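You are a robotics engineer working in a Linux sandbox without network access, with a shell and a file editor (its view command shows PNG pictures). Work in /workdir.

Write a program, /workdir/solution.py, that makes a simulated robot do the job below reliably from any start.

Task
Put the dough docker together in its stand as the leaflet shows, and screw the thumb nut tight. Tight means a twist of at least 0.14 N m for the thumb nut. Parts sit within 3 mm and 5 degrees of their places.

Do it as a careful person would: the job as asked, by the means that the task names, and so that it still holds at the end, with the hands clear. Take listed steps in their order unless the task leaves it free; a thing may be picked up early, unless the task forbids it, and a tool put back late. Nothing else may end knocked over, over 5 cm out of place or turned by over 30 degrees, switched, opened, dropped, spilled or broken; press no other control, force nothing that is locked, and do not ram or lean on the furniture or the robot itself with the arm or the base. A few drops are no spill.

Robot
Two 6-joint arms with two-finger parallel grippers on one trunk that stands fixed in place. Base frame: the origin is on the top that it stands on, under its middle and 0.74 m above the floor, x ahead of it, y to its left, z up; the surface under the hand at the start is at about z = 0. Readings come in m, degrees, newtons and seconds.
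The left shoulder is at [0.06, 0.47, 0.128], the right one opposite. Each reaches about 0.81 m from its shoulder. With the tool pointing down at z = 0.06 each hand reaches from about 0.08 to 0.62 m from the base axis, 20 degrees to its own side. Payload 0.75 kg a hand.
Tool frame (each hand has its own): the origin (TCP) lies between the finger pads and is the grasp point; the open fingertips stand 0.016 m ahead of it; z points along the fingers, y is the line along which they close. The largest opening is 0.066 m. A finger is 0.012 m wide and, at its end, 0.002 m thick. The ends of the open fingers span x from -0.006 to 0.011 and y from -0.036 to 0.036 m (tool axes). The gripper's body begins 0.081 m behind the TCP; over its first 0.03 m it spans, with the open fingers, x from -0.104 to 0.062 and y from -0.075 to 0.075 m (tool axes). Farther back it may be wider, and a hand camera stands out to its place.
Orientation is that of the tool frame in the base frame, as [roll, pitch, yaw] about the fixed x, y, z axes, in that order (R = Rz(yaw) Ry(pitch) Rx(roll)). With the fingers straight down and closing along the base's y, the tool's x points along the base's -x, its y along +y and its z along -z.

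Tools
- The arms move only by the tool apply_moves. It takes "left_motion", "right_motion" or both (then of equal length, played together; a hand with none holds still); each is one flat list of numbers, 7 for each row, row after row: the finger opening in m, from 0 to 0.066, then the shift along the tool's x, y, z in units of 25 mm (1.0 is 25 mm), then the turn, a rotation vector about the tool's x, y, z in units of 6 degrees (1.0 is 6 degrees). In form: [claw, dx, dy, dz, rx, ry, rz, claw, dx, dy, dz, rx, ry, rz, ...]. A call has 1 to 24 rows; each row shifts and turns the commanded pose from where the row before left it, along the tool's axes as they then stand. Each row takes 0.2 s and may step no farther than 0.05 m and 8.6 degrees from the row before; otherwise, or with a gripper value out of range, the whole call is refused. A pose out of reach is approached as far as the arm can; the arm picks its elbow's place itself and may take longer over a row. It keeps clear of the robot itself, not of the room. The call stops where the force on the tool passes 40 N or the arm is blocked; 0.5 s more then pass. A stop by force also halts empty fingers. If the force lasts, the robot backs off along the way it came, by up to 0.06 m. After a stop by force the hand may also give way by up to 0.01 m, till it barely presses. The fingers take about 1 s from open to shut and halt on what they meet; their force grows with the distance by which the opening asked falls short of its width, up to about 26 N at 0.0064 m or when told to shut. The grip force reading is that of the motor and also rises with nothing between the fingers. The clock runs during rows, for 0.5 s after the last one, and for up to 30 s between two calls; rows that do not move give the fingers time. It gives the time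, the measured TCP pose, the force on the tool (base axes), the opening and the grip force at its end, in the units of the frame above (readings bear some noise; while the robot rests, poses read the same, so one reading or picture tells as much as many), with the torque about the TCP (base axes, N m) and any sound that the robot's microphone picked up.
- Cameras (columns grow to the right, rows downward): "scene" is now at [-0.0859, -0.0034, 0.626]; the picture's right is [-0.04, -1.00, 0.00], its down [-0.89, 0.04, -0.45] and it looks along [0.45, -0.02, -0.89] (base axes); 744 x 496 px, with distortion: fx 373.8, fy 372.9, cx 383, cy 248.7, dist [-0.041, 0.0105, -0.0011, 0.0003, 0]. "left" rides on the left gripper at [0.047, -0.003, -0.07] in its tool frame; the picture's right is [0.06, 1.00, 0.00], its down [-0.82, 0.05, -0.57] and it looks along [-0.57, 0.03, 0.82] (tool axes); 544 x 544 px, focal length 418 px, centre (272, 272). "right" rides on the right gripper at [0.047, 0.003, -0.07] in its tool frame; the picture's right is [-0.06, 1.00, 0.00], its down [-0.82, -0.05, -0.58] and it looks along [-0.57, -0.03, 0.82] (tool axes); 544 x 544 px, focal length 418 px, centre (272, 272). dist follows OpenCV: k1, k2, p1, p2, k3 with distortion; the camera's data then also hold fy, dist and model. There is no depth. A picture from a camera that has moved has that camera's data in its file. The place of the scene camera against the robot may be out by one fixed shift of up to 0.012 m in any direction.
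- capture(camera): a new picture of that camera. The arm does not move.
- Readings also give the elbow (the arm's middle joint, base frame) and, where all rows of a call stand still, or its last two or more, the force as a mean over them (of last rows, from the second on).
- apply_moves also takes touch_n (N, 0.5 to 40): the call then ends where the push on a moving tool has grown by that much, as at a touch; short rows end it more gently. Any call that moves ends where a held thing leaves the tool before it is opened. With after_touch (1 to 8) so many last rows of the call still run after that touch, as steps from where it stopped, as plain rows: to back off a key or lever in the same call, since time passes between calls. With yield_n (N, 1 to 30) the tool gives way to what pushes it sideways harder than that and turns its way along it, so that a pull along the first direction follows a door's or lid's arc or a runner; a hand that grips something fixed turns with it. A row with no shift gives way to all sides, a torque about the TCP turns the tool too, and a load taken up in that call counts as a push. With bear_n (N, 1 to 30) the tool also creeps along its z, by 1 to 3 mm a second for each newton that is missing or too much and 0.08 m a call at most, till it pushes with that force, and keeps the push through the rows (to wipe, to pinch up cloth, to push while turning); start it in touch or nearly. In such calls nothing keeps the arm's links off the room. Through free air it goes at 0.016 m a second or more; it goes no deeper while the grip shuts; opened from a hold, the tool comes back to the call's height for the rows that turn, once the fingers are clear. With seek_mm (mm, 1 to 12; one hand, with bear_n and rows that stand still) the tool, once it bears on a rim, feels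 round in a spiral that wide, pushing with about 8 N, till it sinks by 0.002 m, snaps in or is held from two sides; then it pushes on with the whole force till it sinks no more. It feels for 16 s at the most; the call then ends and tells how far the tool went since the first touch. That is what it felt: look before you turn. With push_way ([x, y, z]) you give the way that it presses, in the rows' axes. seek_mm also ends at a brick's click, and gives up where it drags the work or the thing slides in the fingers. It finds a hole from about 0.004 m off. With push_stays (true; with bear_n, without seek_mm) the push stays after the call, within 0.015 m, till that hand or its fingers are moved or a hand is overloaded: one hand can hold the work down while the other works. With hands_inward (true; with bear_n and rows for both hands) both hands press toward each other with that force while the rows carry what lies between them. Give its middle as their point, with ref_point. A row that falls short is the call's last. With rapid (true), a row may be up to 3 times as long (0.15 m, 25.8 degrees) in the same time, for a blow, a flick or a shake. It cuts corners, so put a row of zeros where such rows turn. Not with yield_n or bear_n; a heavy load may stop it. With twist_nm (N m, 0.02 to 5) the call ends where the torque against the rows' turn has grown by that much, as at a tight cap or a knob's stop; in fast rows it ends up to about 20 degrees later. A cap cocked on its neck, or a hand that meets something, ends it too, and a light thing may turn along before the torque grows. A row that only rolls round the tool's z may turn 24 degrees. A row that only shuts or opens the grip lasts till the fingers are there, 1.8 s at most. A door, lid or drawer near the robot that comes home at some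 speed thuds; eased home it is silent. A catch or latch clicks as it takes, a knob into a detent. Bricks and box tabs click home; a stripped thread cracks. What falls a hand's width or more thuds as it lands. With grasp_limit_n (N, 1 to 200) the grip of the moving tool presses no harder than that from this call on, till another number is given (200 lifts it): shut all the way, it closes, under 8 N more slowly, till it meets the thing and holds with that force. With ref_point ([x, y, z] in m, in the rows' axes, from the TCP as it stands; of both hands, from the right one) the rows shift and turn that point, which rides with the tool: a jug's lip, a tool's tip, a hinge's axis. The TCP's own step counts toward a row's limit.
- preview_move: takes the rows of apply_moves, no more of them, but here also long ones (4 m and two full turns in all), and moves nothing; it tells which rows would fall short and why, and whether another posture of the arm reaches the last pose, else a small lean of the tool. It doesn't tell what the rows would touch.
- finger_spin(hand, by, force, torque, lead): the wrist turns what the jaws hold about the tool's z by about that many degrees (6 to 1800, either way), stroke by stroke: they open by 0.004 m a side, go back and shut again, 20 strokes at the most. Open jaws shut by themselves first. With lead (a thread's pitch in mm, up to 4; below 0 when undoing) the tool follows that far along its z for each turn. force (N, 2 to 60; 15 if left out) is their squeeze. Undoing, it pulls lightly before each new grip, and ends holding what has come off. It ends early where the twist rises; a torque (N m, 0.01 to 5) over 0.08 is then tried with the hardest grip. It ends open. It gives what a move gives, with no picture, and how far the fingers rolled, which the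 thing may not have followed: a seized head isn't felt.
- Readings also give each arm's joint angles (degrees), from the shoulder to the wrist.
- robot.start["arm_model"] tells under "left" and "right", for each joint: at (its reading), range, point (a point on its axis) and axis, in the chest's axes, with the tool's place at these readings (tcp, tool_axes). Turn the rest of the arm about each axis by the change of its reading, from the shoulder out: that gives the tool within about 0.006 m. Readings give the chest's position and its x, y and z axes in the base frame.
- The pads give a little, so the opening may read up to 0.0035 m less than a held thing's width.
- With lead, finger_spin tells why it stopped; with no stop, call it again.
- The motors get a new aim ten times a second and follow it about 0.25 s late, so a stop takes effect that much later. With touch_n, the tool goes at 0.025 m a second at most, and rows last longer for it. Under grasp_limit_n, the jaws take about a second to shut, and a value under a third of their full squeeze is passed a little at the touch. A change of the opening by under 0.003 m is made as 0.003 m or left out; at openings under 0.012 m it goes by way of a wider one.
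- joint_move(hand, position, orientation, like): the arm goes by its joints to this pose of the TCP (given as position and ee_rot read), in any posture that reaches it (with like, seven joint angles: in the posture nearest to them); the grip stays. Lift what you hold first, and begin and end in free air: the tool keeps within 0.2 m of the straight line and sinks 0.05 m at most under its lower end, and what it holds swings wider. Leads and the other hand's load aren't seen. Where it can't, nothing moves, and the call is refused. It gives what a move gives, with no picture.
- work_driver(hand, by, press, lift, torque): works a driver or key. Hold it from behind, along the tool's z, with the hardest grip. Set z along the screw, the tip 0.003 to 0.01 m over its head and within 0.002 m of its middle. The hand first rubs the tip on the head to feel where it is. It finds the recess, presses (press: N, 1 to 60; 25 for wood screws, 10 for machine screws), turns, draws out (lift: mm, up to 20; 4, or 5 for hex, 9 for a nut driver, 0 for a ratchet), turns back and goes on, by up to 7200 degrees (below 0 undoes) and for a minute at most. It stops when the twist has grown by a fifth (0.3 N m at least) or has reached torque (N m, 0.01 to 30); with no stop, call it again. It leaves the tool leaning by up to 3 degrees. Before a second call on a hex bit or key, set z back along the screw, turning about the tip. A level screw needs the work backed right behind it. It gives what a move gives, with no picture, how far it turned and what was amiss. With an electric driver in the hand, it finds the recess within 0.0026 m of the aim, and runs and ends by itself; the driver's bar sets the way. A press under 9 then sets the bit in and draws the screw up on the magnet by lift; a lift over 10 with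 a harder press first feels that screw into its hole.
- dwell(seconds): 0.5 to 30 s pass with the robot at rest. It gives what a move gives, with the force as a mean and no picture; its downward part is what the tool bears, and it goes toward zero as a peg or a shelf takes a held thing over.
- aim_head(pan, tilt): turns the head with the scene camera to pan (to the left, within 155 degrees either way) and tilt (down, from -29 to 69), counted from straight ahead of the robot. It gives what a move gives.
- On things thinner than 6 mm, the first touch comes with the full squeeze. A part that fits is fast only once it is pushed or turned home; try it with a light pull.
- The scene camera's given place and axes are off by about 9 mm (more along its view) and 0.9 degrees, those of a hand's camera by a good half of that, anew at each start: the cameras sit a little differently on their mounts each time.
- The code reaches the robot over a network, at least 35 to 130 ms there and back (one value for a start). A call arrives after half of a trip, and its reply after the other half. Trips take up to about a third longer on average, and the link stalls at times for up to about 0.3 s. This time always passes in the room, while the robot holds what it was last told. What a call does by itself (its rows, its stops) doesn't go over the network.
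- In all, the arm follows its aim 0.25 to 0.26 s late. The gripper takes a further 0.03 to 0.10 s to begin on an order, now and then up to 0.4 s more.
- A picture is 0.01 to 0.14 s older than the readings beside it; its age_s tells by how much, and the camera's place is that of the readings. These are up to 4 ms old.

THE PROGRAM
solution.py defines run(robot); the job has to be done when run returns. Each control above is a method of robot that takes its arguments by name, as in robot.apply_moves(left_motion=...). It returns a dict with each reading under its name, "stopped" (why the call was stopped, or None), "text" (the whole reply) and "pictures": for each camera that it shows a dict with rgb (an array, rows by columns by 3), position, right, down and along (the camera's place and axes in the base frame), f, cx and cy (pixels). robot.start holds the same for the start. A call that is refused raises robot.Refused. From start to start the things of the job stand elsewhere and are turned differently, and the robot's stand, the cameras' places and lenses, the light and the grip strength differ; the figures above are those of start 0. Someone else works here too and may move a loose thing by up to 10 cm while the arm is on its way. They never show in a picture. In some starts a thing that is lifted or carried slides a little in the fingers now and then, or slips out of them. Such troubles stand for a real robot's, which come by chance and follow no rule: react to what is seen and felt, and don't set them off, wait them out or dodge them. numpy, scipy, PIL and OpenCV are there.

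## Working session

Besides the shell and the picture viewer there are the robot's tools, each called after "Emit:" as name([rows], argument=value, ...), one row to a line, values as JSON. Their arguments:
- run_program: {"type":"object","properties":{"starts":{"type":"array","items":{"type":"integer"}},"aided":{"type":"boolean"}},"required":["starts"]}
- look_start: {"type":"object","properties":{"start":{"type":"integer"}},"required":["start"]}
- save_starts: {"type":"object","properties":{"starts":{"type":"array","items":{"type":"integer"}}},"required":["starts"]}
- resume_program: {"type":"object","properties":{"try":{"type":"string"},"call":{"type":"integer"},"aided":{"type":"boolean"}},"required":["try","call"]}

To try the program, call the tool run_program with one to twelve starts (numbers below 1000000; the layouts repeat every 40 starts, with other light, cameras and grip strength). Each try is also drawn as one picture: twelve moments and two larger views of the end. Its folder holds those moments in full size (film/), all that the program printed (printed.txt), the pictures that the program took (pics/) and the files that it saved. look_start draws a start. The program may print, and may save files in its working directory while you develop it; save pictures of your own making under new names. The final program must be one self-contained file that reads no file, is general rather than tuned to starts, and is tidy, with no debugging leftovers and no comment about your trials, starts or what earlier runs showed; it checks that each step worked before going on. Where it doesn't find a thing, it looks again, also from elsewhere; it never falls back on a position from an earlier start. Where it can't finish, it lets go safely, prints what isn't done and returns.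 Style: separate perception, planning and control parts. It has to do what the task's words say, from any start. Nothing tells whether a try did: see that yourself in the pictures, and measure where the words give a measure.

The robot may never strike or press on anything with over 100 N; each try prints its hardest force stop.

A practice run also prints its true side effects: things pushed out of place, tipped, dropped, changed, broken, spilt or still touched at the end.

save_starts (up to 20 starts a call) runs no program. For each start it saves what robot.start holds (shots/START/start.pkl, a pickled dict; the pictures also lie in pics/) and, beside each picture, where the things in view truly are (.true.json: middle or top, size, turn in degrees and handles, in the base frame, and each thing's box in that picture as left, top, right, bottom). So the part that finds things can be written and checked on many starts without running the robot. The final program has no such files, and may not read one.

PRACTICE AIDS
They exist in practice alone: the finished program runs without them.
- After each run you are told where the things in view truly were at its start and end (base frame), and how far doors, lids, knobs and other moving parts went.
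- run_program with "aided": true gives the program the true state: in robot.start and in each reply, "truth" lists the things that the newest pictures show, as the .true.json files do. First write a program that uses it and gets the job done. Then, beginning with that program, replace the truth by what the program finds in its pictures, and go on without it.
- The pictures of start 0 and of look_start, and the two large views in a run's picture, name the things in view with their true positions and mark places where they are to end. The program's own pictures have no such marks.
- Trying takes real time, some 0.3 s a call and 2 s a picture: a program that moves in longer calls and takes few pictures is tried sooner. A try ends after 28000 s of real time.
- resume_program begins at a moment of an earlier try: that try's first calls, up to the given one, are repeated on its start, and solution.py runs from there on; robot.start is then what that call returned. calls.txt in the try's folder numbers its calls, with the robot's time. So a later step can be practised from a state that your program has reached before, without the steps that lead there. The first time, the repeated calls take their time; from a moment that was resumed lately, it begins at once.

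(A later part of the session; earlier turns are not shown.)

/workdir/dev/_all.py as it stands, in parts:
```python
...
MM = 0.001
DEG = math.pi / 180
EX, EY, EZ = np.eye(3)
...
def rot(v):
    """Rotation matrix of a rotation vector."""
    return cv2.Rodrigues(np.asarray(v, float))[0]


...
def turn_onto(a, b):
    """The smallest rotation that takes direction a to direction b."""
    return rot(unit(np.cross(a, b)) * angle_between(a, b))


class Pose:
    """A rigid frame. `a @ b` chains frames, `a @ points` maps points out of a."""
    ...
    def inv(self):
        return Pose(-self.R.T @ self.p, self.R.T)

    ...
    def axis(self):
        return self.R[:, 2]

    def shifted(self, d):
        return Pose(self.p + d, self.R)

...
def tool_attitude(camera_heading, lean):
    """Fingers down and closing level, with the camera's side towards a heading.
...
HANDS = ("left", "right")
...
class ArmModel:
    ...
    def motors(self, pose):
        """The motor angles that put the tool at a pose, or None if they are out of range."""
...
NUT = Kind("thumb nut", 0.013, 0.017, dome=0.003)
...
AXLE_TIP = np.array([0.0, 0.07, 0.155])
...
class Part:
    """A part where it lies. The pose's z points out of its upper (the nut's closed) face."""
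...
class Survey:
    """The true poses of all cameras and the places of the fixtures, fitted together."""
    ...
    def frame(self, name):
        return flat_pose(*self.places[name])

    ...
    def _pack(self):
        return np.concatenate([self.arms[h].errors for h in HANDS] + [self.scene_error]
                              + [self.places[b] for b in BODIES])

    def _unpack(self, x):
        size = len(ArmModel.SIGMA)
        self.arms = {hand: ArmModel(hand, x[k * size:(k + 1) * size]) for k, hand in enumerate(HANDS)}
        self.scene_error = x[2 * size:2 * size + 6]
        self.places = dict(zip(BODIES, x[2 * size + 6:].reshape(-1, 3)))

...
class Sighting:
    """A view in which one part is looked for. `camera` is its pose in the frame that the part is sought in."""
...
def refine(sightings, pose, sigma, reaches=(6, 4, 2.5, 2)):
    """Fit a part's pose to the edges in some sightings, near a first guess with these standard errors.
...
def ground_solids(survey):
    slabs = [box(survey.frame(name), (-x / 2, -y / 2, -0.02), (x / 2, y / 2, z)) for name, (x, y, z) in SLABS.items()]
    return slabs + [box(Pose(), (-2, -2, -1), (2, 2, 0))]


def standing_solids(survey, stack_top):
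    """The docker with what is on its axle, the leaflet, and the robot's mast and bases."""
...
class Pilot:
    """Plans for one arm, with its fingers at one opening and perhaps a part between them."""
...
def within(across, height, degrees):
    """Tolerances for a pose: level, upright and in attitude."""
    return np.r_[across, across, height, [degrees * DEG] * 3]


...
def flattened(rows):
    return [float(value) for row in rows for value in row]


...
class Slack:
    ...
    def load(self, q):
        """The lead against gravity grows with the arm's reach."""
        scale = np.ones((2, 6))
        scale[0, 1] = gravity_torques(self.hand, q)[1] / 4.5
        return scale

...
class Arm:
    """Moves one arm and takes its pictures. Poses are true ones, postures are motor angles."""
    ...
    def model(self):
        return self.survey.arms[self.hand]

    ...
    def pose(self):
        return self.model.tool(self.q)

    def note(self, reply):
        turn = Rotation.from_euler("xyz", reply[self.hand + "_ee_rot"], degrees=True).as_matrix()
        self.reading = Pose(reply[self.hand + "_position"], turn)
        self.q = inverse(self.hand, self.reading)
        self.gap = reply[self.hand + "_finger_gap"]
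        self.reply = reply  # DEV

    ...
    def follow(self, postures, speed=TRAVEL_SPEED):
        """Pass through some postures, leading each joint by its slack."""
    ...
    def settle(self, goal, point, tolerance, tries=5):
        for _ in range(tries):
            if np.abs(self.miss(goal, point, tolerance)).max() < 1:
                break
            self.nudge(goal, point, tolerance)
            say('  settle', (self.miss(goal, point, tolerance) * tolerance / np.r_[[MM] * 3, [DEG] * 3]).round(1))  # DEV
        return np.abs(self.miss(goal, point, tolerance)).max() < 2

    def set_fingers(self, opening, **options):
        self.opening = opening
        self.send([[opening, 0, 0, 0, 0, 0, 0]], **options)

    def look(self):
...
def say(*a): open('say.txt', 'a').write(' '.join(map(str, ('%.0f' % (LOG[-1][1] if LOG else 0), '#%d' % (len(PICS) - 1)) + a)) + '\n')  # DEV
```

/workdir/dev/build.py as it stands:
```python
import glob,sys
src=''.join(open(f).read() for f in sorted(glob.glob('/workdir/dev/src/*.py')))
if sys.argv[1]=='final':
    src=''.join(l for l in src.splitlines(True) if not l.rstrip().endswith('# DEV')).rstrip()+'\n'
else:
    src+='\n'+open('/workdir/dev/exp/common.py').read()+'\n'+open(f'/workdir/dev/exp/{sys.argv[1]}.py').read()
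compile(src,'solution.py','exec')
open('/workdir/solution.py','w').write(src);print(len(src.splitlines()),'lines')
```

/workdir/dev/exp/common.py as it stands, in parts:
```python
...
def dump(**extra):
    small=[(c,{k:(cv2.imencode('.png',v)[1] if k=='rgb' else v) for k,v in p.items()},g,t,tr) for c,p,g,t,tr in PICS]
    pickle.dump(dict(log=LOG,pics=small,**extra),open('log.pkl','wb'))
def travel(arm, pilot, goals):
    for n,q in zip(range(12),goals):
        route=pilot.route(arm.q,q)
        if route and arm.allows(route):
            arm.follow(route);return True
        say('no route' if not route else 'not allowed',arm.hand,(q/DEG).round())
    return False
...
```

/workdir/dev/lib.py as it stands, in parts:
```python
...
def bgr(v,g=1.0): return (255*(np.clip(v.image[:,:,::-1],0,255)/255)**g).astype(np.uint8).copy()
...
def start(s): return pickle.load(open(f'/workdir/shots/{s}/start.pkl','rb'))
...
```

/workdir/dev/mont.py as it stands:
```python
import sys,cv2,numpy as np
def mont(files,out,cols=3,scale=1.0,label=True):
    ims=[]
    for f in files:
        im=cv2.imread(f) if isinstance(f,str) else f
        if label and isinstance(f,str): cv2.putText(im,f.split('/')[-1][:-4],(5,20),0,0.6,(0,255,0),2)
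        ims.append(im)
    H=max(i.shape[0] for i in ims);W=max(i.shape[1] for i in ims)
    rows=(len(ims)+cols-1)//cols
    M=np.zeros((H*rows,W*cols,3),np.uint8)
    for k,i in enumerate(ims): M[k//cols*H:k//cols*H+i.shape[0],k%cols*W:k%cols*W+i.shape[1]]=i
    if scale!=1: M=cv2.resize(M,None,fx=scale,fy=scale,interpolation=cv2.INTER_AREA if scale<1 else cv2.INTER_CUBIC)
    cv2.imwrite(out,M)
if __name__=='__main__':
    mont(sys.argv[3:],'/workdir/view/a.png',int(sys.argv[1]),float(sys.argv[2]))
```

```bash
cd /workdir/dev; cat >> exp/common.py <<'E'
def restore(robot,run):
    D=pickle.load(open(f'/workdir/runs/{run}/log.pkl','rb'));S=Survey({});S._unpack(D['cal'].copy())
    st=pickle.load(open(f'/workdir/runs/{run}/arms.pkl','rb'))
    robot.start.setdefault('pictures',{})
    for h in HANDS:
        if h not in robot.start['pictures']: robot.start['pictures'][h]=robot.capture(camera=h)['pictures'][h]
    A={h:Arm(robot,h,S) for h in HANDS}
    for h,a in A.items(): a.aim=Pose(*st[h][:2]);a.slack.lead=st[h][2];a.picture_shift=st[h][3]
    return S,A
def mm(v): return (np.asarray(v)/MM).round(1)
def desc(p): return '%s p%s lean %.1f roll %.1f s%.2f'%(p.kind.name,mm(p.pose.p),math.atan2(p.pose.axis[0],-p.pose.axis[2])/DEG,math.asin(p.pose.axis[1])/DEG,p.support)
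def tr(arm,name,near=np.zeros(3)):
    T=[t for t in arm.reply.get('truth',[]) if t['name']==name] if isinstance(arm.reply.get('truth'),list) else []
    if not T: return None
    t=min(T,key=lambda t:np.linalg.norm(np.array(t['centre'])-near));return t['centre'],t['tilt'],t['yaw']
E
cat > exp/e3.py <<'E'
def run(robot):
    try:
        S,A=restore(robot,'012_start9');arm=A['left'];tip=S.frame('stand')@AXLE_TIP
        solids=ground_solids(S)+standing_solids(S,0.13);arm.opening=0.042
        P=Pilot(arm.model,solids,0.042);c=tip+EZ*0.006
        R=tool_attitude(180*DEG,0)
        for turn in (0,-60,60,180):
            g=Pose(c+EZ*0.009,tool_attitude(turn*DEG,0));q=arm.model.motors(g);say(turn,None if q is None else (q/DEG).round(1))
        g=Pose(c+EZ*0.009,tool_attitude(-60*DEG,0))
        travel(arm,P,[arm.model.motors(g.shifted(0.04*EZ))]);v=arm.look()
        nut=refine([Sighting(v,NUT)],Pose(c),np.r_[[4*DEG]*3,0.003,0.003,0.001],(10,6,4,2.5,2));say('nut',mm(nut.pose.p-c),nut.tilt/DEG,nut.support)
        g=Pose(nut.pose.p+EZ*0.009,g.R)
        arm.follow([arm.model.motors(g.shifted(0.004*EZ))],0.05);arm.settle(g,0.009*EZ,within(0.0005,0.001,1));v=arm.look()
        say('before',desc(refine([Sighting(v,NUT,v.mount)],arm.pose.inv@nut.pose,np.r_[[4*DEG]*3,[0.002]*3])))
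        for k in range(4):
            r=robot.finger_spin(hand='left',by=900,force=12,torque=0.2,lead=1.25);arm.note(r)
            print(r['text'] if k==0 else [l for l in r['text'].splitlines() if not l.startswith(('left_','right_','chest','head'))]);print({k:v for k,v in r.items() if not k.startswith(('left_','right_','text','truth','chest','head'))})
            v=arm.look();say('spun',(arm.q/DEG).round(1),mm(arm.pose.p-g.p),mm(arm.gap),tr(arm,'thumb nut'),tr(arm,'docker handle'),tr(arm,'docker stand'))
    except Exception: traceback.print_exc()
    dump(cal=S._pack())
E
python3 build.py e3
```

```text
1306 lines
```

Emit:
resume_program(try="012_start9", call=531, aided=true)

```text
start 9: the program ran to its end; ended at 846 s after 27 calls; force stops 0; side effects: none; picture: runs/013_start9/film.png
truly, at the start (base frame, m): end bush middle [0.088, -0.174, 0.013], turned 57.0 degrees; pin wheel middle [0.033, 0.237, 0.014], turned -39.0 degrees; spacer ring middle [0.287, -0.238, 0.013], turned 76.0 degrees; pin wheel middle [0.137, 0.294, 0.014], turned 156.0 degrees; spacer ring middle [0.179, -0.302, 0.013], turned -7.0 degrees; pin wheel middle [0.169, 0.208, 0.014], turned 83.0 degrees; spacer ring middle [0.189, -0.16, 0.013], turned 29.0 degrees; pin wheel middle [0.212, 0.287, 0.014], turned -90.0 degrees; spacer ring middle [0.132, -0.248, 0.013], turned -75.0 degrees; pin wheel middle [0.255, 0.193, 0.014], turned -90.0 degrees; end bush middle [0.085, -0.286, 0.013], turned -151.0 degrees; thumb nut middle [0.232, -0.27, 0.017], turned -74.0 degrees; docker handle middle [0.217, -0.024, 0.084], turned -90.0 degrees; dough docker leaflet middle [0.432, -0.01, 0.133], turned -95.0 degrees; docker stand middle [0.217, -0.01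, 0.045], turned -90.0 degrees; blue wheel board middle [0.167, 0.24, 0.004], turned -90.0 degrees
truly, at the end (base frame, m): end bush middle [0.217, 0.06, 0.03], turned -31.0 degrees; pin wheel middle [0.217, 0.059, 0.118], turned -28.0 degrees; pin wheel middle [0.217, 0.059, 0.096], turned -72.0 degrees; pin wheel middle [0.217, 0.059, 0.075], turned -164.0 degrees; spacer ring middle [0.101, -0.194, 0.013], turned 14.0 degrees; pin wheel middle [0.217, 0.059, 0.063], turned 16.0 degrees; pin wheel middle [0.217, 0.06, 0.041], turned 77.0 degrees; end bush middle [0.217, 0.059, 0.129], turned 87.0 degrees; thumb nut middle [0.217, 0.06, 0.154], turned 148.0 degrees; docker handle middle [0.217, -0.025, 0.084], turned -90.0 degrees; docker stand middle [0.217, -0.01, 0.045], turned -90.0 degrees; dough docker leaflet middle [0.432, -0.01, 0.133], turned -95.0 degrees; blue wheel board middle [0.167, 0.24, 0.004], turned -90.0 degrees; yellow parts board middle [0.157, -0.232, 0.004], turned -84.0 degrees; napkin middle [0.362, -0.521, 0.016], its own corners [[0.403, -0.553, 0.001], [0.351, -0.612, 0.016], [0.258, -0.491, 0.001], [0.46, -0.395, 0.001]], 34% lying open
time_s: 649.5
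left_position: [0.2219, 0.0671, 0.1715]
left_ee_rot: [-179.9, 0.4, -63.5]
left_contact_force: [0.3, -0.4, 0.2]
left_mean force: [-0.77, 3.02, -1.38]
left_ft_torque: [-0.03, 0.03, 0.01]
left_finger_gap: 0.0396
left_finger_force: 0.1
left_joint angles: [68.2, 15.4, 0.0, 80.5, -0.1, 84.5, -175.4]
left_elbow: [0.111, 0.343, 0.4019]
right_position: [0.2964, -0.3045, 0.2748]
right_ee_rot: [-179.9, -0.3, -145.0]
right_contact_force: [-0.2, -0.1, 0.0]
right_mean force: [0.62, 0.36, -0.07]
right_ft_torque: [-0.01, -0.02, -0.01]
right_finger_gap: 0.0418
right_finger_force: 0.0
right_joint angles: [35.0, -12.6, 0.0, 94.8, -0.1, 98.2, 0.0]
right_elbow: [0.0539, -0.474, 0.434]
chest position: [0.0, -0.0001, 0.1281]
chest axes: [[1.0, 0.0, 0.0], [0.0, 1.0, 0.0], [0.0, 0.0, 1.0]]
head pan, tilt: [-1.7, 63.4]
fingers rolled: 326.0
strokes: 8
{'stopped': None, 'time_s': 649.5, 'fingers rolled': 326.0, 'strokes': 8, 'pictures': {}}
['time_s: 710.9', 'fingers rolled: 671.0', 'strokes: 6']
{'stopped': None, 'time_s': 710.9, 'fingers rolled': 671.0, 'strokes': 6, 'pictures': {}}
['time_s: 781.5', 'fingers rolled: 721.0', 'strokes: 7']
{'stopped': None, 'time_s': 781.5, 'fingers rolled': 721.0, 'strokes': 7, 'pictures': {}}
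['time_s: 845.1', 'fingers rolled: 481.0', 'strokes: 7']
{'stopped': None, 'time_s': 845.1, 'fingers rolled': 481.0, 'strokes': 7, 'pictures': {}}
```

```bash
cd /workdir; cat runs/013_start9/say.txt; head -c 1500 runs/013_start9/printed.txt; cd dev; python3 - <<'E'
from lib import *
D=load('013_start9');mont([bgr(D['view'](i)) for i in range(len(D['pics']))],'/workdir/view/a.png',3,0.7)
E
```

```text
0 #-1 0 [  68.5   15.8   79.1   -0.1   86.3 -109.4]
0 #-1 -60 [  68.5   15.8   79.1   -0.1   86.3 -169.4]
0 #-1 60 [ 68.5  15.8  79.1  -0.1  86.3 -49.4]
0 #-1 180 [68.5 15.8 79.1 -0.1 86.3 70.6]
573 #0 nut [ 2.5 -0.7 -0.4] 0.4396194815926759 0.7931842889230568
577 #0   settle [ 0.6 -1.2  2.1 -0.8 -0.3  0.1]
577 #0   settle [ 1.1 -0.3 -2.3  0.1 -0.3 -0.3]
578 #0   settle [ 0.8 -0.8  1.9  0.1 -0.1 -0.1]
579 #0   settle [ 0.4 -0.7 -0.7  0.4  0.4  0.1]
580 #0   settle [-0.3  1.  -3.   1.2  0.5  0.1]
580 #1 before thumb nut p[-0.6 -0.4 12.9] lean 1.7 roll -0.3 s0.79
580 #2 spun [  68.2   15.3   80.4   -0.1   84.7 -175.3] [ 0.1  1.7 -3. ] 39.6 ([0.217, 0.06, 0.16], 0, 177.0) ([0.217, -0.024, 0.084], 0, -90.0) ([0.217, -0.01, 0.045], 0, -90.0)
580 #3 spun [  68.1   15.3   81.9    0.4   83.3 -153.5] [ -1.3   2.5 -10.5] 39.6 ([0.217, 0.061, 0.158], 0, -131.0) ([0.217, -0.024, 0.084], 0, -90.0) ([0.217, -0.01, 0.045], 0, -90.0)
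580 #4 spun [  68.5   15.4   81.7    0.2   83.7 -151.3] [-3.7  2.  -9.8] 39.8 ([0.217, 0.06, 0.155], 0, -119.0) ([0.217, -0.024, 0.084], 0, -90.0) ([0.217, -0.01, 0.045], 0, -90.0)
580 #5 spun [  68.3   15.7   81.1    0.    84.2 -148.6] [-1.7  2.3 -9.5] 39.6 ([0.217, 0.06, 0.154], 0, 148.0) ([0.217, -0.025, 0.084], 0, -90.0) ([0.217, -0.01, 0.045], 0, -90.0)
time_s: 649.5
left_position: [0.2219, 0.0671, 0.1715]
left_ee_rot: [-179.9, 0.4, -63.5]
left_contact_force: [0.3, -0.4, 0.2]
left_mean force: [-0.77, 3.02, -1.38]
left_ft_torque: [-0.03, 0.03, 0.01]
left_finger_gap: 0.0396
left_finger_force: 0.1
left_joint angles: [68.2, 15.4, 0.0, 80.5, -0.1, 84.5, -175.4]
left_elbow: [0.111, 0.343, 0.4019]
right_position: [0.2964, -0.3045, 0.2748]
right_ee_rot: [-179.9, -0.3, -145.0]
right_contact_force: [-0.2, -0.1, 0.0]
right_mean force: [0.62, 0.36, -0.07]
right_ft_torque: [-0.01, -0.02, -0.01]
right_finger_gap: 0.0418
right_finger_force: 0.0
right_joint angles: [35.0, -12.6, 0.0, 94.8, -0.1, 98.2, 0.0]
right_elbow: [0.0539, -0.474, 0.434]
chest position: [0.0, -0.0001, 0.1281]
chest axes: [[1.0, 0.0, 0.0], [0.0, 1.0, 0.0], [0.0, 0.0, 1.0]]
head pan, tilt: [-1.7, 63.4]
fingers rolled: 326.0
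strokes: 8
{'stopped': None, 'time_s': 649.5, 'fingers rolled': 326.0, 'strokes': 8, 'pictures': {}}
['time_s: 710.9', 'fingers rolled: 671.0', 'strokes: 6']
{'stopped': None, 'time_s': 710.9, 'fingers rolled': 671.0, 'strokes': 6, 'pictures': {}}
['time_s: 781.5', 'fingers rolled: 721.0', 'strokes: 7']
{'stopped': None, 'time_s': 781.5, 'fingers rolled': 721.0, 'strokes': 7, 'pictures': {}}
['time_s: 845.1', 'fingers rolled: 481.0', 'strokes: 7']
{'stopped': None, 'time_s': 845.1, 'fingers rolled': 481.0, 'strokes': 7, 'pictures': {}}
```

View /workdir/view/a.png

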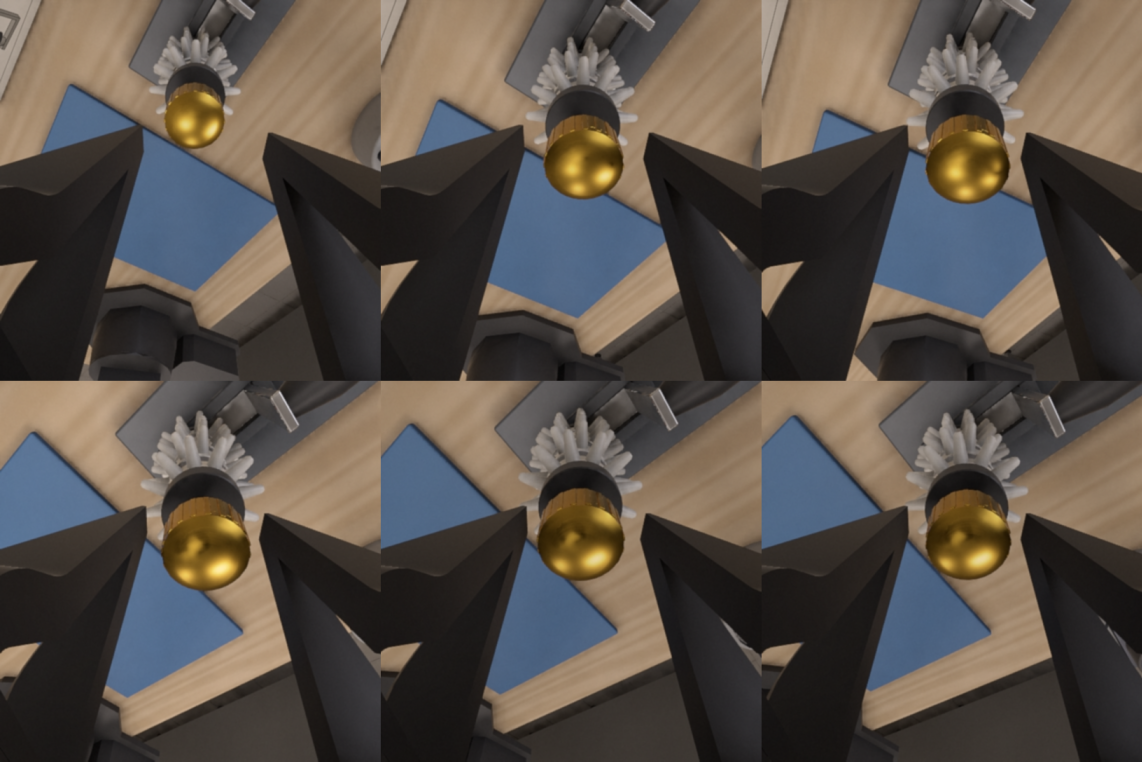

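```bash
cd /workdir; tail -n 4 runs/013_start9/calls.txt; cd dev; cat > exp/e3.py <<'E'
def run(robot):
    try:
        S,A=restore(robot,'012_start9');arm=A['left']
        for k in range(4):
            r=robot.finger_spin(hand='left',by=900,force=12,torque=(0.2,0.2,0.2,0.3)[k],lead=1.25);arm.note(r)
            print([l for l in r['text'].splitlines() if not l.startswith(('left_','right_','chest','head'))]);print({k:v for k,v in r.items() if not k.startswith(('left_','right_','text','truth','chest','head'))})
            v=arm.look();print('spun',(arm.q/DEG).round(1),mm(arm.pose.p),mm(arm.gap),tr(arm,'thumb nut'),tr(arm,'docker handle'),tr(arm,'docker stand'))
    except Exception: traceback.print_exc()
    dump(cal=S._pack())
E
python3 build.py e3
```

```text
555 782.7 s capture
556 845.1 s finger_spin
557 846.1 s dwell
558 846.2 s capture
1295 lines
```

Emit:
resume_program(try="013_start9", call=558, aided=true)

```text
start 9: the program ran to its end; ended at 911 s after 13 calls; force stops 0; side effects: docker nut is still touched; picture: runs/014_start9/film.png
truly, at the start (base frame, m): end bush middle [0.088, -0.174, 0.013], turned 57.0 degrees; pin wheel middle [0.033, 0.237, 0.014], turned -39.0 degrees; spacer ring middle [0.287, -0.238, 0.013], turned 76.0 degrees; pin wheel middle [0.137, 0.294, 0.014], turned 156.0 degrees; spacer ring middle [0.179, -0.302, 0.013], turned -7.0 degrees; pin wheel middle [0.169, 0.208, 0.014], turned 83.0 degrees; spacer ring middle [0.189, -0.16, 0.013], turned 29.0 degrees; pin wheel middle [0.212, 0.287, 0.014], turned -90.0 degrees; spacer ring middle [0.132, -0.248, 0.013], turned -75.0 degrees; pin wheel middle [0.255, 0.193, 0.014], turned -90.0 degrees; end bush middle [0.085, -0.286, 0.013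], turned -151.0 degrees; thumb nut middle [0.232, -0.27, 0.017], turned -74.0 degrees; docker handle middle [0.217, -0.024, 0.084], turned -90.0 degrees; dough docker leaflet middle [0.432, -0.01, 0.133], turned -95.0 degrees; docker stand middle [0.217, -0.01, 0.045], turned -90.0 degrees; blue wheel board middle [0.167, 0.24, 0.004], turned -90.0 degrees
truly, at the end (base frame, m): end bush middle [0.216, 0.06, 0.031], turned -31.0 degrees; pin wheel middle [0.215, 0.06, 0.118], turned -27.0 degrees; pin wheel middle [0.215, 0.06, 0.096], turned -72.0 degrees; pin wheel middle [0.216, 0.06, 0.075], turned -163.0 degrees; spacer ring middle [0.101, -0.194, 0.013], turned 14.0 degrees; pin wheel middle [0.216, 0.06, 0.063], turned 17.0 degrees; pin wheel middle [0.216, 0.06, 0.041], turned 78.0 degrees; end bush middle [0.215, 0.06, 0.129], turned 88.0 degrees; thumb nut middle [0.215, 0.06, 0.154], turned 148.0 degrees; docker handle middle [0.217, -0.025, 0.084], turned -89.0 degrees; docker stand middle [0.217, -0.01, 0.045], turned -90.0 degrees; dough docker leaflet middle [0.432, -0.01, 0.133], turned -95.0 degrees; blue wheel board middle [0.167, 0.24, 0.004], turned -90.0 degrees; yellow parts board middle [0.157, -0.232, 0.004], turned -84.0 degrees; napkin middle [0.362, -0.521, 0.016], its own corners [[0.403, -0.553, 0.001], [0.351, -0.612, 0.016], [0.258, -0.491, 0.001], [0.46, -0.395, 0.001]], 34% lying open
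['time_s: 885.1', 'fingers rolled: 120.0', 'strokes: 4', 'stopped: the twist at the wrist rose to the torque asked for']
{'stopped': 'the twist at the wrist rose to the torque asked for', 'time_s': 885.1, 'fingers rolled': 120.0, 'strokes': 4, 'pictures': {}}
spun [ 67.   17.   78.3  -1.2  86.3 -92.1] [239.5  62.2 165. ] 39.4 ([0.217, 0.06, 0.154], 0, 147.0) ([0.217, -0.025, 0.084], 0, -90.0) ([0.217, -0.01, 0.045], 0, -90.0)
['time_s: 903.3', 'fingers rolled: 0.0', 'strokes: 1', 'stopped: the grip shut on nothing']
{'stopped': 'the grip shut on nothing', 'time_s': 903.3, 'fingers rolled': 0.0, 'strokes': 1, 'pictures': {}}
spun [ 66.9  17.   78.3  -1.4  86.4 -97.9] [240.3  63.2 164.8] 0.0 ([0.215, 0.06, 0.154], 1, 148.0) ([0.217, -0.025, 0.084], 1, -89.0) ([0.217, -0.01, 0.045], 0, -90.0)
['time_s: 906.6', 'fingers rolled: 0.0', 'strokes: 0', 'stopped: the jaws are shut, and hold nothing']
{'stopped': 'the jaws are shut, and hold nothing', 'time_s': 906.6, 'fingers rolled': 0.0, 'strokes': 0, 'pictures': {}}
spun [ 66.9  17.   78.3  -1.4  86.4 -97.9] [240.3  63.3 164.8] 0.0 ([0.215, 0.06, 0.154], 1, 148.0) ([0.217, -0.025, 0.084], 1, -89.0) ([0.217, -0.01, 0.045], 0, -90.0)
['time_s: 909.9', 'fingers rolled: 0.0', 'strokes: 0', 'stopped: the jaws are shut, and hold nothing']
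{'stopped': 'the jaws are shut, and hold nothing', 'time_s': 909.9, 'fingers rolled': 0.0, 'strokes': 0, 'pictures': {}}
spun [ 66.9  16.9  78.4  -1.4  86.4 -97.9] [240.3  63.4 164.8] 0.0 ([0.215, 0.06, 0.154], 1, 148.0) ([0.217, -0.025, 0.084], 1, -89.0) ([0.217, -0.01, 0.045], 0, -90.0)
```

```bash
cd /workdir/dev; cat > exp/e3.py <<'E'
def run(robot):
    try:
        S,A=restore(robot,'012_start9');arm=A['left'];tip=S.frame('stand')@AXLE_TIP
        solids=ground_solids(S)+standing_solids(S,0.13);arm.opening=0.036
        P=Pilot(arm.model,solids,0.036);c=tip+EZ*0.006
        g=Pose(c+EZ*0.009,tool_attitude(-30*DEG,0))
        travel(arm,P,[arm.model.motors(g.shifted(0.04*EZ))]);v=arm.look()
        nut=refine([Sighting(v,NUT)],Pose(c),np.r_[[4*DEG]*3,0.003,0.003,0.001],(10,6,4,2.5,2));say('nut',mm(nut.pose.p-c),nut.tilt/DEG,nut.support)
        g=Pose(nut.pose.p+EZ*0.007,g.R)
        arm.follow([arm.model.motors(g.shifted(0.004*EZ))],0.05);arm.settle(g,0.009*EZ,within(0.0005,0.002,1));v=arm.look()
        say('before',desc(refine([Sighting(v,NUT,v.mount)],arm.pose.inv@nut.pose,np.r_[[4*DEG]*3,[0.002]*3])))
        def roll(deg,step,**kw):
            n=int(math.ceil(abs(deg)/step));rows=[[arm.opening,0,0,0,0,0,deg/n/6]]*n
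            r=robot.apply_moves(left_motion=flattened(rows),**kw);arm.note(r)
            arm.aim=arm.reading if r['stopped'] else arm.aim@Pose(R=rot(EZ*deg*DEG))
            return r
        def st(tag,r): say(tag,r['time_s'],r['stopped'],'q',(arm.q/DEG).round(1),'d',mm(arm.pose.p-g.p),'gap',mm(arm.gap),r['left_finger_force'],'F',r['left_contact_force'],'T',r['left_ft_torque'],tr(arm,'thumb nut'),tr(arm,'docker handle'))
        st('wind',roll(arm.q[5]/DEG-140,24))
        for k in range(11):
            arm.set_fingers(0.0,grasp_limit_n=8);st('shut',arm.reply)
            r=roll(280,20,twist_nm=0.1);st('turn',r)
            if r['stopped']: break
            arm.set_fingers(0.036);st('back',roll(arm.q[5]/DEG-140,24));v=arm.look()
            h=refine([Sighting(v,NUT,v.mount)],arm.pose.inv@nut.pose,np.r_[[3*DEG]*3,[0.002]*3]);say('   ',desc(h),mm(arm.pose@h.pose.p-c));nut=Part(NUT,arm.pose@h.pose)
            g=Pose(nut.pose.p+EZ*0.007,turn_onto(arm.pose.axis,-EZ)@arm.pose.R);arm.settle(g,0.009*EZ,within(0.0007,0.003,1.5),2)
        arm.set_fingers(0.036);st('back',roll(arm.q[5]/DEG-100,24));arm.look()
        arm.set_fingers(0.0,grasp_limit_n=200);st('shut',arm.reply)
        for k in range(25):
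            r=roll(2,2);st('step',r)
            if abs(r['left_ft_torque'][2])>0.35: break
        arm.set_fingers(0.036);st('open',arm.reply);arm.look()
    except Exception: traceback.print_exc()
    dump(cal=S._pack())
E
python3 build.py e3
```

```text
1319 lines
```

Emit:
resume_program(try="012_start9", call=531, aided=true)

```text
start 9: the program ran to its end; ended at 712 s after 108 calls; force stops 0; side effects: none; picture: runs/015_start9/film.png
truly, at the start (base frame, m): end bush middle [0.088, -0.174, 0.013], turned 57.0 degrees; pin wheel middle [0.033, 0.237, 0.014], turned -39.0 degrees; spacer ring middle [0.287, -0.238, 0.013], turned 76.0 degrees; pin wheel middle [0.137, 0.294, 0.014], turned 156.0 degrees; spacer ring middle [0.179, -0.302, 0.013], turned -7.0 degrees; pin wheel middle [0.169, 0.208, 0.014], turned 83.0 degrees; spacer ring middle [0.189, -0.16, 0.013], turned 29.0 degrees; pin wheel middle [0.212, 0.287, 0.014], turned -90.0 degrees; spacer ring middle [0.132, -0.248, 0.013], turned -75.0 degrees; pin wheel middle [0.255, 0.193, 0.014], turned -90.0 degrees; end bush middle [0.085, -0.286, 0.013], turned -151.0 degrees; thumb nut middle [0.232, -0.27, 0.017], turned -74.0 degrees; docker handle middle [0.217, -0.024, 0.084], turned -90.0 degrees; dough docker leaflet middle [0.432, -0.01, 0.133], turned -95.0 degrees; docker stand middle [0.217, -0.01, 0.045], turned -90.0 degrees; blue wheel board middle [0.167, 0.24, 0.004], turned -90.0 degrees
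truly, at the end (base frame, m): end bush middle [0.225, 0.059, 0.03], turned -34.0 degrees; pin wheel middle [0.225, 0.059, 0.118], turned -31.0 degrees; pin wheel middle [0.225, 0.059, 0.096], turned -76.0 degrees; pin wheel middle [0.225, 0.059, 0.075], turned -167.0 degrees; spacer ring middle [0.101, -0.194, 0.013], turned 14.0 degrees; pin wheel middle [0.225, 0.059, 0.063], turned 13.0 degrees; pin wheel middle [0.225, 0.059, 0.041], turned 74.0 degrees; end bush middle [0.225, 0.059, 0.129], turned 84.0 degrees; thumb nut middle [0.225, 0.059, 0.154], turned 151.0 degrees; docker handle middle [0.221, -0.025, 0.084], turned -93.0 degrees; docker stand middle [0.222, -0.01, 0.045], turned -93.0 degrees; dough docker leaflet middle [0.432, -0.01, 0.133], turned -95.0 degrees; blue wheel board middle [0.167, 0.24, 0.004], turned -90.0 degrees; yellow parts board middle [0.157, -0.232, 0.004], turned -84.0 degrees; napkin middle [0.362, -0.521, 0.016], its own corners [[0.403, -0.553, 0.001], [0.351, -0.612, 0.016], [0.258, -0.491, 0.001], [0.46, -0.395, 0.001]], 34% lying open
```

```bash
cd /workdir; cut -c1-230 runs/015_start9/say.txt
```

```text
572 #0 nut [ 2.9 -0.1 -0.5] 0.3398722192002296 0.7901220196748063
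575 #0   settle [ 0.6 -0.2  1.1 -0.4 -0.1 -0.1]
576 #0   settle [ 1.1  0.7  0.9 -0.2 -0.2 -0.1]
577 #0   settle [ 0.7 -0.4 -2.   0.1 -0.  -0.1]
578 #0   settle [ 0.2 -0.9  2.2  0.1  0.1 -0. ]
578 #0   settle [ 0.4 -0.5 -1.1  0.5  0.1  0.2]
578 #1 before thumb nut p[ 1.1  0.1 10.3] lean 1.0 roll 0.5 s0.78
578 #1 wind 582.8 None q [ 68.2  15.1  79.8   0.1  84.9 139.8] d [-0.4 -0.4  4.4] gap 36.1 0.1 F [1.7, -5.0, -1.2] T [-0.11, 0.05, -0.01] ([0.217, 0.06, 0.161], 0, 140.0) ([0.217, -0.025, 0.084], 0, -90.0)
578 #1 shut 584.4 None q [ 68.2  15.   79.8   0.1  85.  140.1] d [-0.8 -0.2  4.7] gap 25.3 8.4 F [0.7, -1.4, -1.1] T [-0.11, -0.02, 0.0] ([0.217, 0.06, 0.161], 0, 140.0) ([0.217, -0.025, 0.084], 0, -90.0)
578 #1 turn 588.6 None q [  68.2   15.    79.7    0.2   85.2 -139. ] d [-1.4  0.   5.3] gap 25.3 7.6 F [1.2, -3.6, 0.2] T [0.12, 0.15, 0.02] ([0.216, 0.06, 0.161], 1, -135.0) ([0.217, -0.024, 0.084], 1, -90.0)
578 #1 back 592.6 None q [ 68.2  14.9  79.7   0.1  85.2 139.4] d [-0.9 -0.2  6.4] gap 36.3 0.2 F [0.9, -3.1, -1.2] T [-0.15, -0.06, -0.01] ([0.217, 0.06, 0.16], 0, -135.0) ([0.217, -0.025, 0.084], 0, -90.0)
578 #2     thumb nut p[ 0.  -0.2 15.3] lean 0.7 roll -1.6 s0.78 [ 2.2 -0.7 -2.2]
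595 #2   settle [ 0.8  0.1  1.2  0.1 -0.  -0.1]
596 #2   settle [-0.1  0.4  1.5  0.1  0.1 -0.1]
596 #2 shut 597.1 None q [ 68.3  16.2  79.6  -0.1  85.2 140.1] d [ 0.7 -0.5 -1.5] gap 25.5 8.4 F [1.7, -4.7, 2.6] T [0.22, 0.2, 0.01] ([0.218, 0.06, 0.16], 0, -136.0) ([0.218, -0.025, 0.084], 0, -90.0)
596 #2 turn 601.8 None q [  68.1   16.1   79.6   -0.    85.3 -140. ] d [ 1.1  0.4 -1.2] gap 24.9 6.5 F [0.9, -1.0, -0.2] T [0.15, -0.01, -0.01] ([0.219, 0.059, 0.16], 1, -46.0) ([0.217, -0.025, 0.084], 1, -90.0)
596 #2 back 605.9 None q [ 68.2  16.1  79.5  -0.2  85.2 139.6] d [ 1.5 -0.2 -0.3] gap 35.9 0.0 F [-1.1, 1.0, -1.7] T [-0.09, -0.14, 0.01] ([0.217, 0.06, 0.159], 0, -46.0) ([0.217, -0.025, 0.084], 0, -90.0)
596 #3     thumb nut p[0.6 1.3 8. ] lean -0.2 roll -0.7 s0.80 [ 2.3 -1.2 -3.2]
608 #3   settle [ 0.7  0.3  0.8  0.3  0.1 -0.1]
609 #3   settle [ 0.6 -1.2 -0.6  0.2  0.  -0. ]
609 #3 shut 610.0 None q [ 68.3  15.6  79.9  -0.1  85.  140. ] d [-0.2  0.7  2.7] gap 25.7 6.0 F [1.0, -5.0, 1.4] T [0.13, -0.02, -0.02] ([0.217, 0.06, 0.159], 0, -46.0) ([0.217, -0.025, 0.084], 0, -90.0)
609 #3 turn 613.9 None q [  68.3   15.5   79.8   -0.1   85.  -139.7] d [0.  1.  3.8] gap 25.5 5.3 F [0.7, -3.3, 0.4] T [0.2, -0.01, 0.06] ([0.217, 0.06, 0.159], 0, 38.0) ([0.217, -0.024, 0.084], 0, -90.0)
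609 #3 back 618.0 None q [ 68.2  15.4  79.8  -0.1  85.  139.5] d [0.5 0.8 4.7] gap 35.6 0.0 F [1.2, -4.6, -1.3] T [-0.01, 0.03, 0.0] ([0.217, 0.06, 0.158], 0, 37.0) ([0.217, -0.025, 0.084], 0, -90.0)
609 #4     thumb nut p[ 0.7  0.6 12.9] lean 0.3 roll -1.2 s0.82 [ 2.2 -1.1 -4.1]
620 #4   settle [ 0.8 -0.2 -1.   1.1  0.5 -0.1]
621 #4   settle [ 0.8  0.1  1.4  1.   0.3 -0.1]
621 #4 shut 622.2 None q [ 68.2  15.7  80.9   0.2  83.6 139.7] d [-0.  -0.  -2.4] gap 25.7 6.4 F [-1.9, 4.5, 0.2] T [-0.08, 0.08, -0.01] ([0.218, 0.06, 0.158], 0, 37.0) ([0.217, -0.025, 0.084], 0, -90.0)
621 #4 turn 626.4 None q [  68.2   15.9   80.7   -0.    84.  -139.5] d [ 0.6  0.5 -2.8] gap 25.7 6.9 F [-1.0, 3.7, -0.6] T [0.14, 0.08, 0.05] ([0.217, 0.06, 0.158], 0, 120.0) ([0.217, -0.024, 0.084], 0, -90.0)
621 #4 back 630.8 None q [ 68.2  15.9  80.6   0.2  83.9 138.6] d [ 0.1 -0.4 -2.6] gap 35.6 0.0 F [0.5, 1.5, 1.2] T [0.14, 0.09, 0.04] ([0.217, 0.06, 0.157], 0, 120.0) ([0.217, -0.024, 0.084], 0, -90.0)
621 #5     thumb nut p[-0.8  0.8  5.4] lean 0.4 roll -1.3 s0.80 [ 1.8 -0.6 -5.2]
633 #5   settle [ 0.1 -0.7  1.6  0.3 -0.1  0.1]
634 #5   settle [ 0.1 -0.6  1.3  0.3 -0.1  0.2]
634 #5 shut 634.9 None q [ 68.4  15.8  80.7  -0.2  84.2 139.1] d [-0.2  0.2 -1.3] gap 25.3 5.6 F [0.2, 2.1, 0.3] T [-0.21, 0.03, -0.03] ([0.217, 0.06, 0.157], 0, 120.0) ([0.217, -0.024, 0.084], 0, -90.0)
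634 #5 turn 638.7 None q [  68.5   15.9   80.5   -0.1   84.4 -140.4] d [-0.9 -0.1 -0.7] gap 24.9 9.0 F [-2.1, 3.4, 0.0] T [-0.05, -0.08, 0.05] ([0.215, 0.059, 0.158], 1, -163.0) ([0.216, -0.025, 0.084], 1, -90.0)
634 #5 back 643.5 None q [ 68.5  15.9  80.3  -0.2  84.6 139.1] d [-0.6 -0.2  0.2] gap 35.9 0.1 F [0.6, -1.3, -0.1] T [0.07, -0.05, -0.01] ([0.217, 0.06, 0.156], 0, -163.0) ([0.217, -0.025, 0.084], 0, -90.0)
634 #6     thumb nut p[-0.1 -0.7  8.3] lean 0.0 roll -1.5 s0.81 [ 1.9 -0.9 -6.2]
634 #6 shut 646.3 None q [ 68.5  15.8  80.3  -0.1  84.5 139.6] d [-1.   0.1  1.3] gap 25.3 9.1 F [0.3, -1.0, 0.7] T [0.06, -0.03, 0.0] ([0.216, 0.06, 0.156], 0, -163.0) ([0.217, -0.025, 0.084], 0, -90.0)
634 #6 turn 650.1 None q [  68.4   15.8   80.4   -0.1   84.4 -139.7] d [-0.3  0.1  1.1] gap 24.9 7.6 F [0.3, -0.7, -0.4] T [0.11, 0.02, 0.05] ([0.216, 0.059, 0.157], 1, -74.0) ([0.217, -0.025, 0.084], 1, -90.0)
634 #6 back 654.0 None q [ 68.4  15.9  80.3  -0.2  84.5 139.3] d [-0.1  0.1  1.4] gap 35.9 0.2 F [1.5, -1.5, 0.3] T [0.17, 0.04, 0.01] ([0.217, 0.06, 0.155], 0, -74.0) ([0.217, -0.025, 0.084], 0, -90.0)
634 #7     thumb nut p[0.2 0.  9.4] lean 0.1 roll -1.6 s0.82 [ 1.7 -1.1 -7.2]
634 #7 shut 656.8 None q [ 68.4  15.8  80.4  -0.1  84.4 140. ] d [-0.1  0.1  2.3] gap 25.5 9.2 F [1.0, -1.1, -0.8] T [0.01, -0.05, 0.01] ([0.217, 0.06, 0.155], 0, -74.0) ([0.217, -0.025, 0.084], 0, -90.0)
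634 #7 turn 660.2 None q [  68.3   15.8   80.4   -0.    84.4 -139.5] d [-0.1  0.3  2.3] gap 25.3 9.3 F [-1.4, 1.8, 0.2] T [0.07, -0.05, 0.04] ([0.215, 0.06, 0.156], 1, 8.0) ([0.216, -0.024, 0.084], 1, -90.0)
634 #7 back 664.2 None q [ 68.4  15.8  80.3  -0.1  84.4 139.5] d [-0.   0.2  2.5] gap 36.3 0.0 F [0.7, -2.5, 1.0] T [0.19, 0.08, 0.04] ([0.217, 0.06, 0.154], 0, 7.0) ([0.217, -0.025, 0.084], 0, -90.0)
634 #8     thumb nut p[-0.3 -0.3 10.5] lean 0.3 roll -1.2 s0.79 [ 2.1 -0.8 -8.2]
666 #8   settle [-0.2 -0.1 -0.5  0.2  0.1 -0. ]
666 #8 shut 667.8 None q [ 68.2  16.3  80.4  -0.1  84.4 139.8] d [ 0.8  0.1 -0.5] gap 25.5 9.1 F [-1.2, 4.2, 1.5] T [-0.05, 0.06, 0.02] ([0.218, 0.06, 0.154], 0, 7.0) ([0.218, -0.025, 0.084], 0, -90.0)
666 #8 turn 672.4 None q [  68.1   16.4   80.3   -0.1   84.4 -139.9] d [ 1.8  0.1 -1.3] gap 24.9 5.9 F [-2.7, 4.4, -0.1] T [-0.12, -0.1, 0.07] ([0.215, 0.061, 0.154], 1, 156.0) ([0.216, -0.024, 0.084], 1, -90.0)
666 #8 back 677.2 None q [ 68.2  16.5  80.1  -0.1  84.7 138.8] d [ 1.1  0.3 -1.1] gap 35.6 0.1 F [-2.4, 4.5, -1.1] T [-0.07, -0.11, 0.0] ([0.217, 0.061, 0.154], 0, 156.0) ([0.217, -0.024, 0.084], 0, -90.0)
666 #9     thumb nut p[0.  1.2 6.6] lean -0.6 roll -0.4 s0.78 [ 2.1 -0.1 -8.8]
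679 #9   settle [ 0.1  0.   0.5 -0.3 -0.2  0.2]
679 #9 shut 680.7 None q [ 68.3  16.5  80.1  -0.   84.9 139. ] d [-0.3 -0.2 -0.4] gap 25.5 8.9 F [1.4, -0.8, 0.8] T [-0.05, -0.11, 0.03] ([0.217, 0.061, 0.154], 0, 156.0) ([0.217, -0.024, 0.084], 0, -90.0)
679 #9 turn 683.2 stopped in row 6 (left hand): the held thing left the tool; the commanded pose is now the measured one q [68.2 16.4 80.2 -0.1 86.4 40.4] d [-1.5  5.   0.1] gap 18.0 2.3 F [-0.3, 2.4, 3.0] T [0.09, 0.05, 0.05] ([0
679 #9 back 686.4 None q [68.4 16.4 80.1  0.1 85.9 99.2] d [-2.8  2.7  0.3] gap 36.1 0.3 F [0.0, -0.9, 0.0] T [0.15, 0.06, -0.03] ([0.226, 0.061, 0.154], 1, 151.0) ([0.221, -0.024, 0.084], 1, -93.0)
679 #10 shut 688.8 None q [68.4 16.5 80.1  0.1 86.  99.5] d [-2.9  2.5  0.3] gap 20.7 32.8 F [-1.6, 2.0, 0.0] T [-0.03, -0.02, 0.02] ([0.224, 0.068, 0.154], 3, 151.0) ([0.22, -0.02, 0.089], 3, -93.0)
679 #10 step 689.6 None q [68.4 16.5 80.1  0.1 86.  98.4] d [-2.8  2.5  0.3] gap 20.5 33.0 F [-0.1, -2.4, 0.8] T [0.02, 0.08, 0.17] ([0.224, 0.068, 0.154], 3, 151.0) ([0.22, -0.02, 0.089], 3, -93.0)
679 #10 step 690.7 stopped in row 1 (left hand): the held thing left the tool; the commanded pose is now the measured one q [68.4 16.5 80.1  0.1 85.9 95.6] d [-3.2  2.3  0.3] gap 0.0 25.5 F [0.4, -3.1, 0.4] T [-0.01, 0.02, 0.0] ([
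679 #10 step 691.5 None q [68.4 16.4 80.2  0.2 86.  93.7] d [-3.3  2.8  0.2] gap 0.0 25.6 F [-2.3, 4.4, -2.2] T [-0.16, -0.01, 0.01] ([0.232, 0.068, 0.154], 5, 150.0) ([0.224, -0.02, 0.09], 5, -93.0)
679 #10 step 692.3 None q [68.4 16.5 80.1  0.2 86.  91.8] d [-3.3  2.6  0.2] gap 0.0 25.0 F [0.4, -3.4, 1.9] T [0.19, 0.01, 0.03] ([0.232, 0.068, 0.154], 4, 150.0) ([0.224, -0.02, 0.09], 4, -93.0)
679 #10 step 693.0 None q [68.4 16.5 80.1  0.2 86.1 89.9] d [-3.4  2.9  0.3] gap 0.0 25.3 F [-2.4, 4.8, -2.7] T [-0.2, -0.05, 0.05] ([0.232, 0.068, 0.154], 4, 150.0) ([0.224, -0.02, 0.09], 4, -93.0)
679 #10 step 693.8 None q [68.4 16.5 80.1  0.2 85.9 87.9] d [-3.4  2.3  0.2] gap 0.0 25.3 F [-0.2, -0.9, 1.4] T [-0.03, -0.07, 0.03] ([0.232, 0.068, 0.154], 4, 150.0) ([0.223, -0.02, 0.09], 4, -94.0)
679 #10 step 694.6 None q [68.4 16.4 80.1  0.2 86.  86. ] d [-3.5  2.4  0.3] gap 0.0 25.2 F [-2.0, 3.4, -0.2] T [-0.15, -0.06, 0.05] ([0.232, 0.068, 0.154], 4, 150.0) ([0.223, -0.02, 0.09], 4, -94.0)
679 #10 step 695.4 None q [68.5 16.5 80.   0.2 86.1 83.9] d [-3.6  2.5  0.3] gap 0.0 25.4 F [-0.9, 4.1, -1.5] T [-0.18, -0.07, 0.04] ([0.232, 0.068, 0.154], 4, 150.0) ([0.223, -0.02, 0.09], 4, -94.0)
679 #10 step 696.2 None q [68.4 16.5 80.1  0.2 86.1 82. ] d [-3.7  2.7  0.3] gap 0.0 25.4 F [-2.3, 3.4, -0.7] T [-0.17, -0.08, 0.02] ([0.232, 0.068, 0.154], 4, 150.0) ([0.223, -0.02, 0.09], 4, -94.0)
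679 #10 step 697.0 None q [68.5 16.5 80.1  0.3 85.9 79.8] d [-3.7  2.1  0.2] gap 0.0 25.4 F [0.8, -4.8, 3.3] T [0.21, 0.01, 0.03] ([0.232, 0.068, 0.154], 4, 150.0) ([0.223, -0.02, 0.089], 4, -94.0)
679 #10 step 697.8 None q [68.5 16.5 80.1  0.3 85.9 77.8] d [-3.8  2.1  0.2] gap 0.0 25.7 F [-1.6, -0.8, 0.3] T [-0.14, -0.07, 0.0] ([0.232, 0.068, 0.154], 4, 150.0) ([0.223, -0.02, 0.089], 4, -94.0)
679 #10 step 698.6 None q [68.5 16.5 80.1  0.3 86.  75.9] d [-3.9  2.3  0.2] gap 0.0 24.9 F [-1.9, 3.2, -0.9] T [-0.17, -0.06, 0.04] ([0.232, 0.068, 0.154], 4, 150.0) ([0.223, -0.02, 0.089], 4, -94.0)
679 #10 step 699.4 None q [68.5 16.5 80.1  0.3 86.  74. ] d [-4.   2.4  0.2] gap 0.0 25.3 F [-1.8, 3.8, -1.3] T [-0.17, -0.06, 0.06] ([0.232, 0.068, 0.154], 4, 150.0) ([0.223, -0.02, 0.089], 4, -94.0)
679 #10 step 700.2 None q [68.5 16.5 80.   0.3 86.2 72.2] d [-4.1  2.6  0.3] gap 0.0 25.7 F [-1.8, 3.7, -1.4] T [-0.15, -0.08, 0.02] ([0.232, 0.068, 0.154], 4, 150.0) ([0.223, -0.02, 0.089], 4, -94.0)
679 #10 step 701.0 None q [68.5 16.5 80.   0.4 86.2 69.8] d [-4.2  2.4  0.3] gap 0.0 24.7 F [-0.4, -2.4, 3.4] T [0.19, 0.0, 0.04] ([0.232, 0.068, 0.154], 4, 150.0) ([0.223, -0.02, 0.089], 4, -94.0)
679 #10 step 701.8 None q [68.5 16.5 80.1  0.4 86.2 67.9] d [-4.4  2.7  0.4] gap 0.0 25.5 F [-4.0, 5.6, -4.2] T [-0.12, -0.07, 0.03] ([0.232, 0.068, 0.154], 4, 150.0) ([0.223, -0.02, 0.089], 4, -94.0)
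679 #10 step 702.6 None q [68.5 16.5 80.1  0.4 86.1 66.2] d [-4.4  2.3  0.1] gap 0.0 25.4 F [-0.4, -4.4, 5.6] T [0.16, 0.12, 0.07] ([0.233, 0.068, 0.154], 4, 150.0) ([0.224, -0.02, 0.089], 4, -94.0)
679 #10 step 703.4 None q [68.5 16.5 80.1  0.4 86.1 64.2] d [-4.7  2.6  0.2] gap 0.0 24.8 F [-3.0, 1.8, -0.7] T [-0.12, -0.09, -0.01] ([0.232, 0.068, 0.154], 4, 150.0) ([0.224, -0.02, 0.09], 4, -94.0)
679 #10 step 704.1 None q [68.6 16.5 80.1  0.5 86.1 62. ] d [-5.3  2.4 -0. ] gap 0.0 25.3 F [-1.1, -0.2, 1.3] T [0.06, -0.04, 0.06] ([0.232, 0.068, 0.154], 4, 150.0) ([0.224, -0.021, 0.09], 4, -94.0)
679 #10 step 704.9 None q [68.6 16.4 80.2  0.3 86.1 60.3] d [-5.2  2.5  0.1] gap 0.0 25.6 F [-2.9, 4.0, 0.0] T [-0.18, 0.07, 0.08] ([0.233, 0.068, 0.154], 4, 150.0) ([0.224, -0.021, 0.09], 4, -94.0)
679 #10 step 705.7 None q [68.6 16.5 80.2  0.4 86.1 57.9] d [-5.5  2.4  0.1] gap 0.0 25.4 F [-1.5, -1.8, 3.9] T [0.17, -0.02, 0.04] ([0.233, 0.068, 0.154], 4, 150.0) ([0.224, -0.021, 0.09], 4, -94.0)
679 #10 step 706.5 None q [68.6 16.4 80.2  0.5 86.1 56.2] d [-5.6  2.4 -0. ] gap 0.0 25.2 F [-0.7, -1.5, 3.9] T [0.12, 0.14, 0.07] ([0.233, 0.068, 0.154], 4, 150.0) ([0.224, -0.021, 0.09], 4, -94.0)
679 #10 step 707.3 None q [68.6 16.5 80.1  0.5 86.2 54.2] d [-5.6  2.4 -0. ] gap 0.0 24.8 F [-1.2, -0.9, 4.1] T [0.15, 0.06, 0.08] ([0.233, 0.067, 0.154], 4, 150.0) ([0.224, -0.021, 0.09], 5, -94.0)
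679 #10 step 708.1 None q [68.6 16.4 80.2  0.4 86.1 52.4] d [-5.7  2.5 -0. ] gap 0.0 25.3 F [-1.0, -0.7, 4.2] T [0.14, 0.05, 0.08] ([0.233, 0.067, 0.154], 4, 150.0) ([0.224, -0.021, 0.09], 5, -94.0)
679 #10 step 708.9 None q [68.6 16.5 80.2  0.4 86.2 50.4] d [-5.8  2.5 -0. ] gap 0.0 25.2 F [-1.0, -0.2, 3.5] T [0.11, 0.03, 0.07] ([0.233, 0.067, 0.154], 5, 150.0) ([0.224, -0.021, 0.09], 5, -94.0)
679 #10 open 710.5 None q [68.7 16.4 80.2  0.5 86.2 50.3] d [-6.7  2.7  0.2] gap 36.1 0.1 F [-3.0, 4.1, -2.3] T [-0.22, 0.01, 0.0] ([0.225, 0.059, 0.154], 0, 151.0) ([0.221, -0.025, 0.084], 0, -93.0)
```

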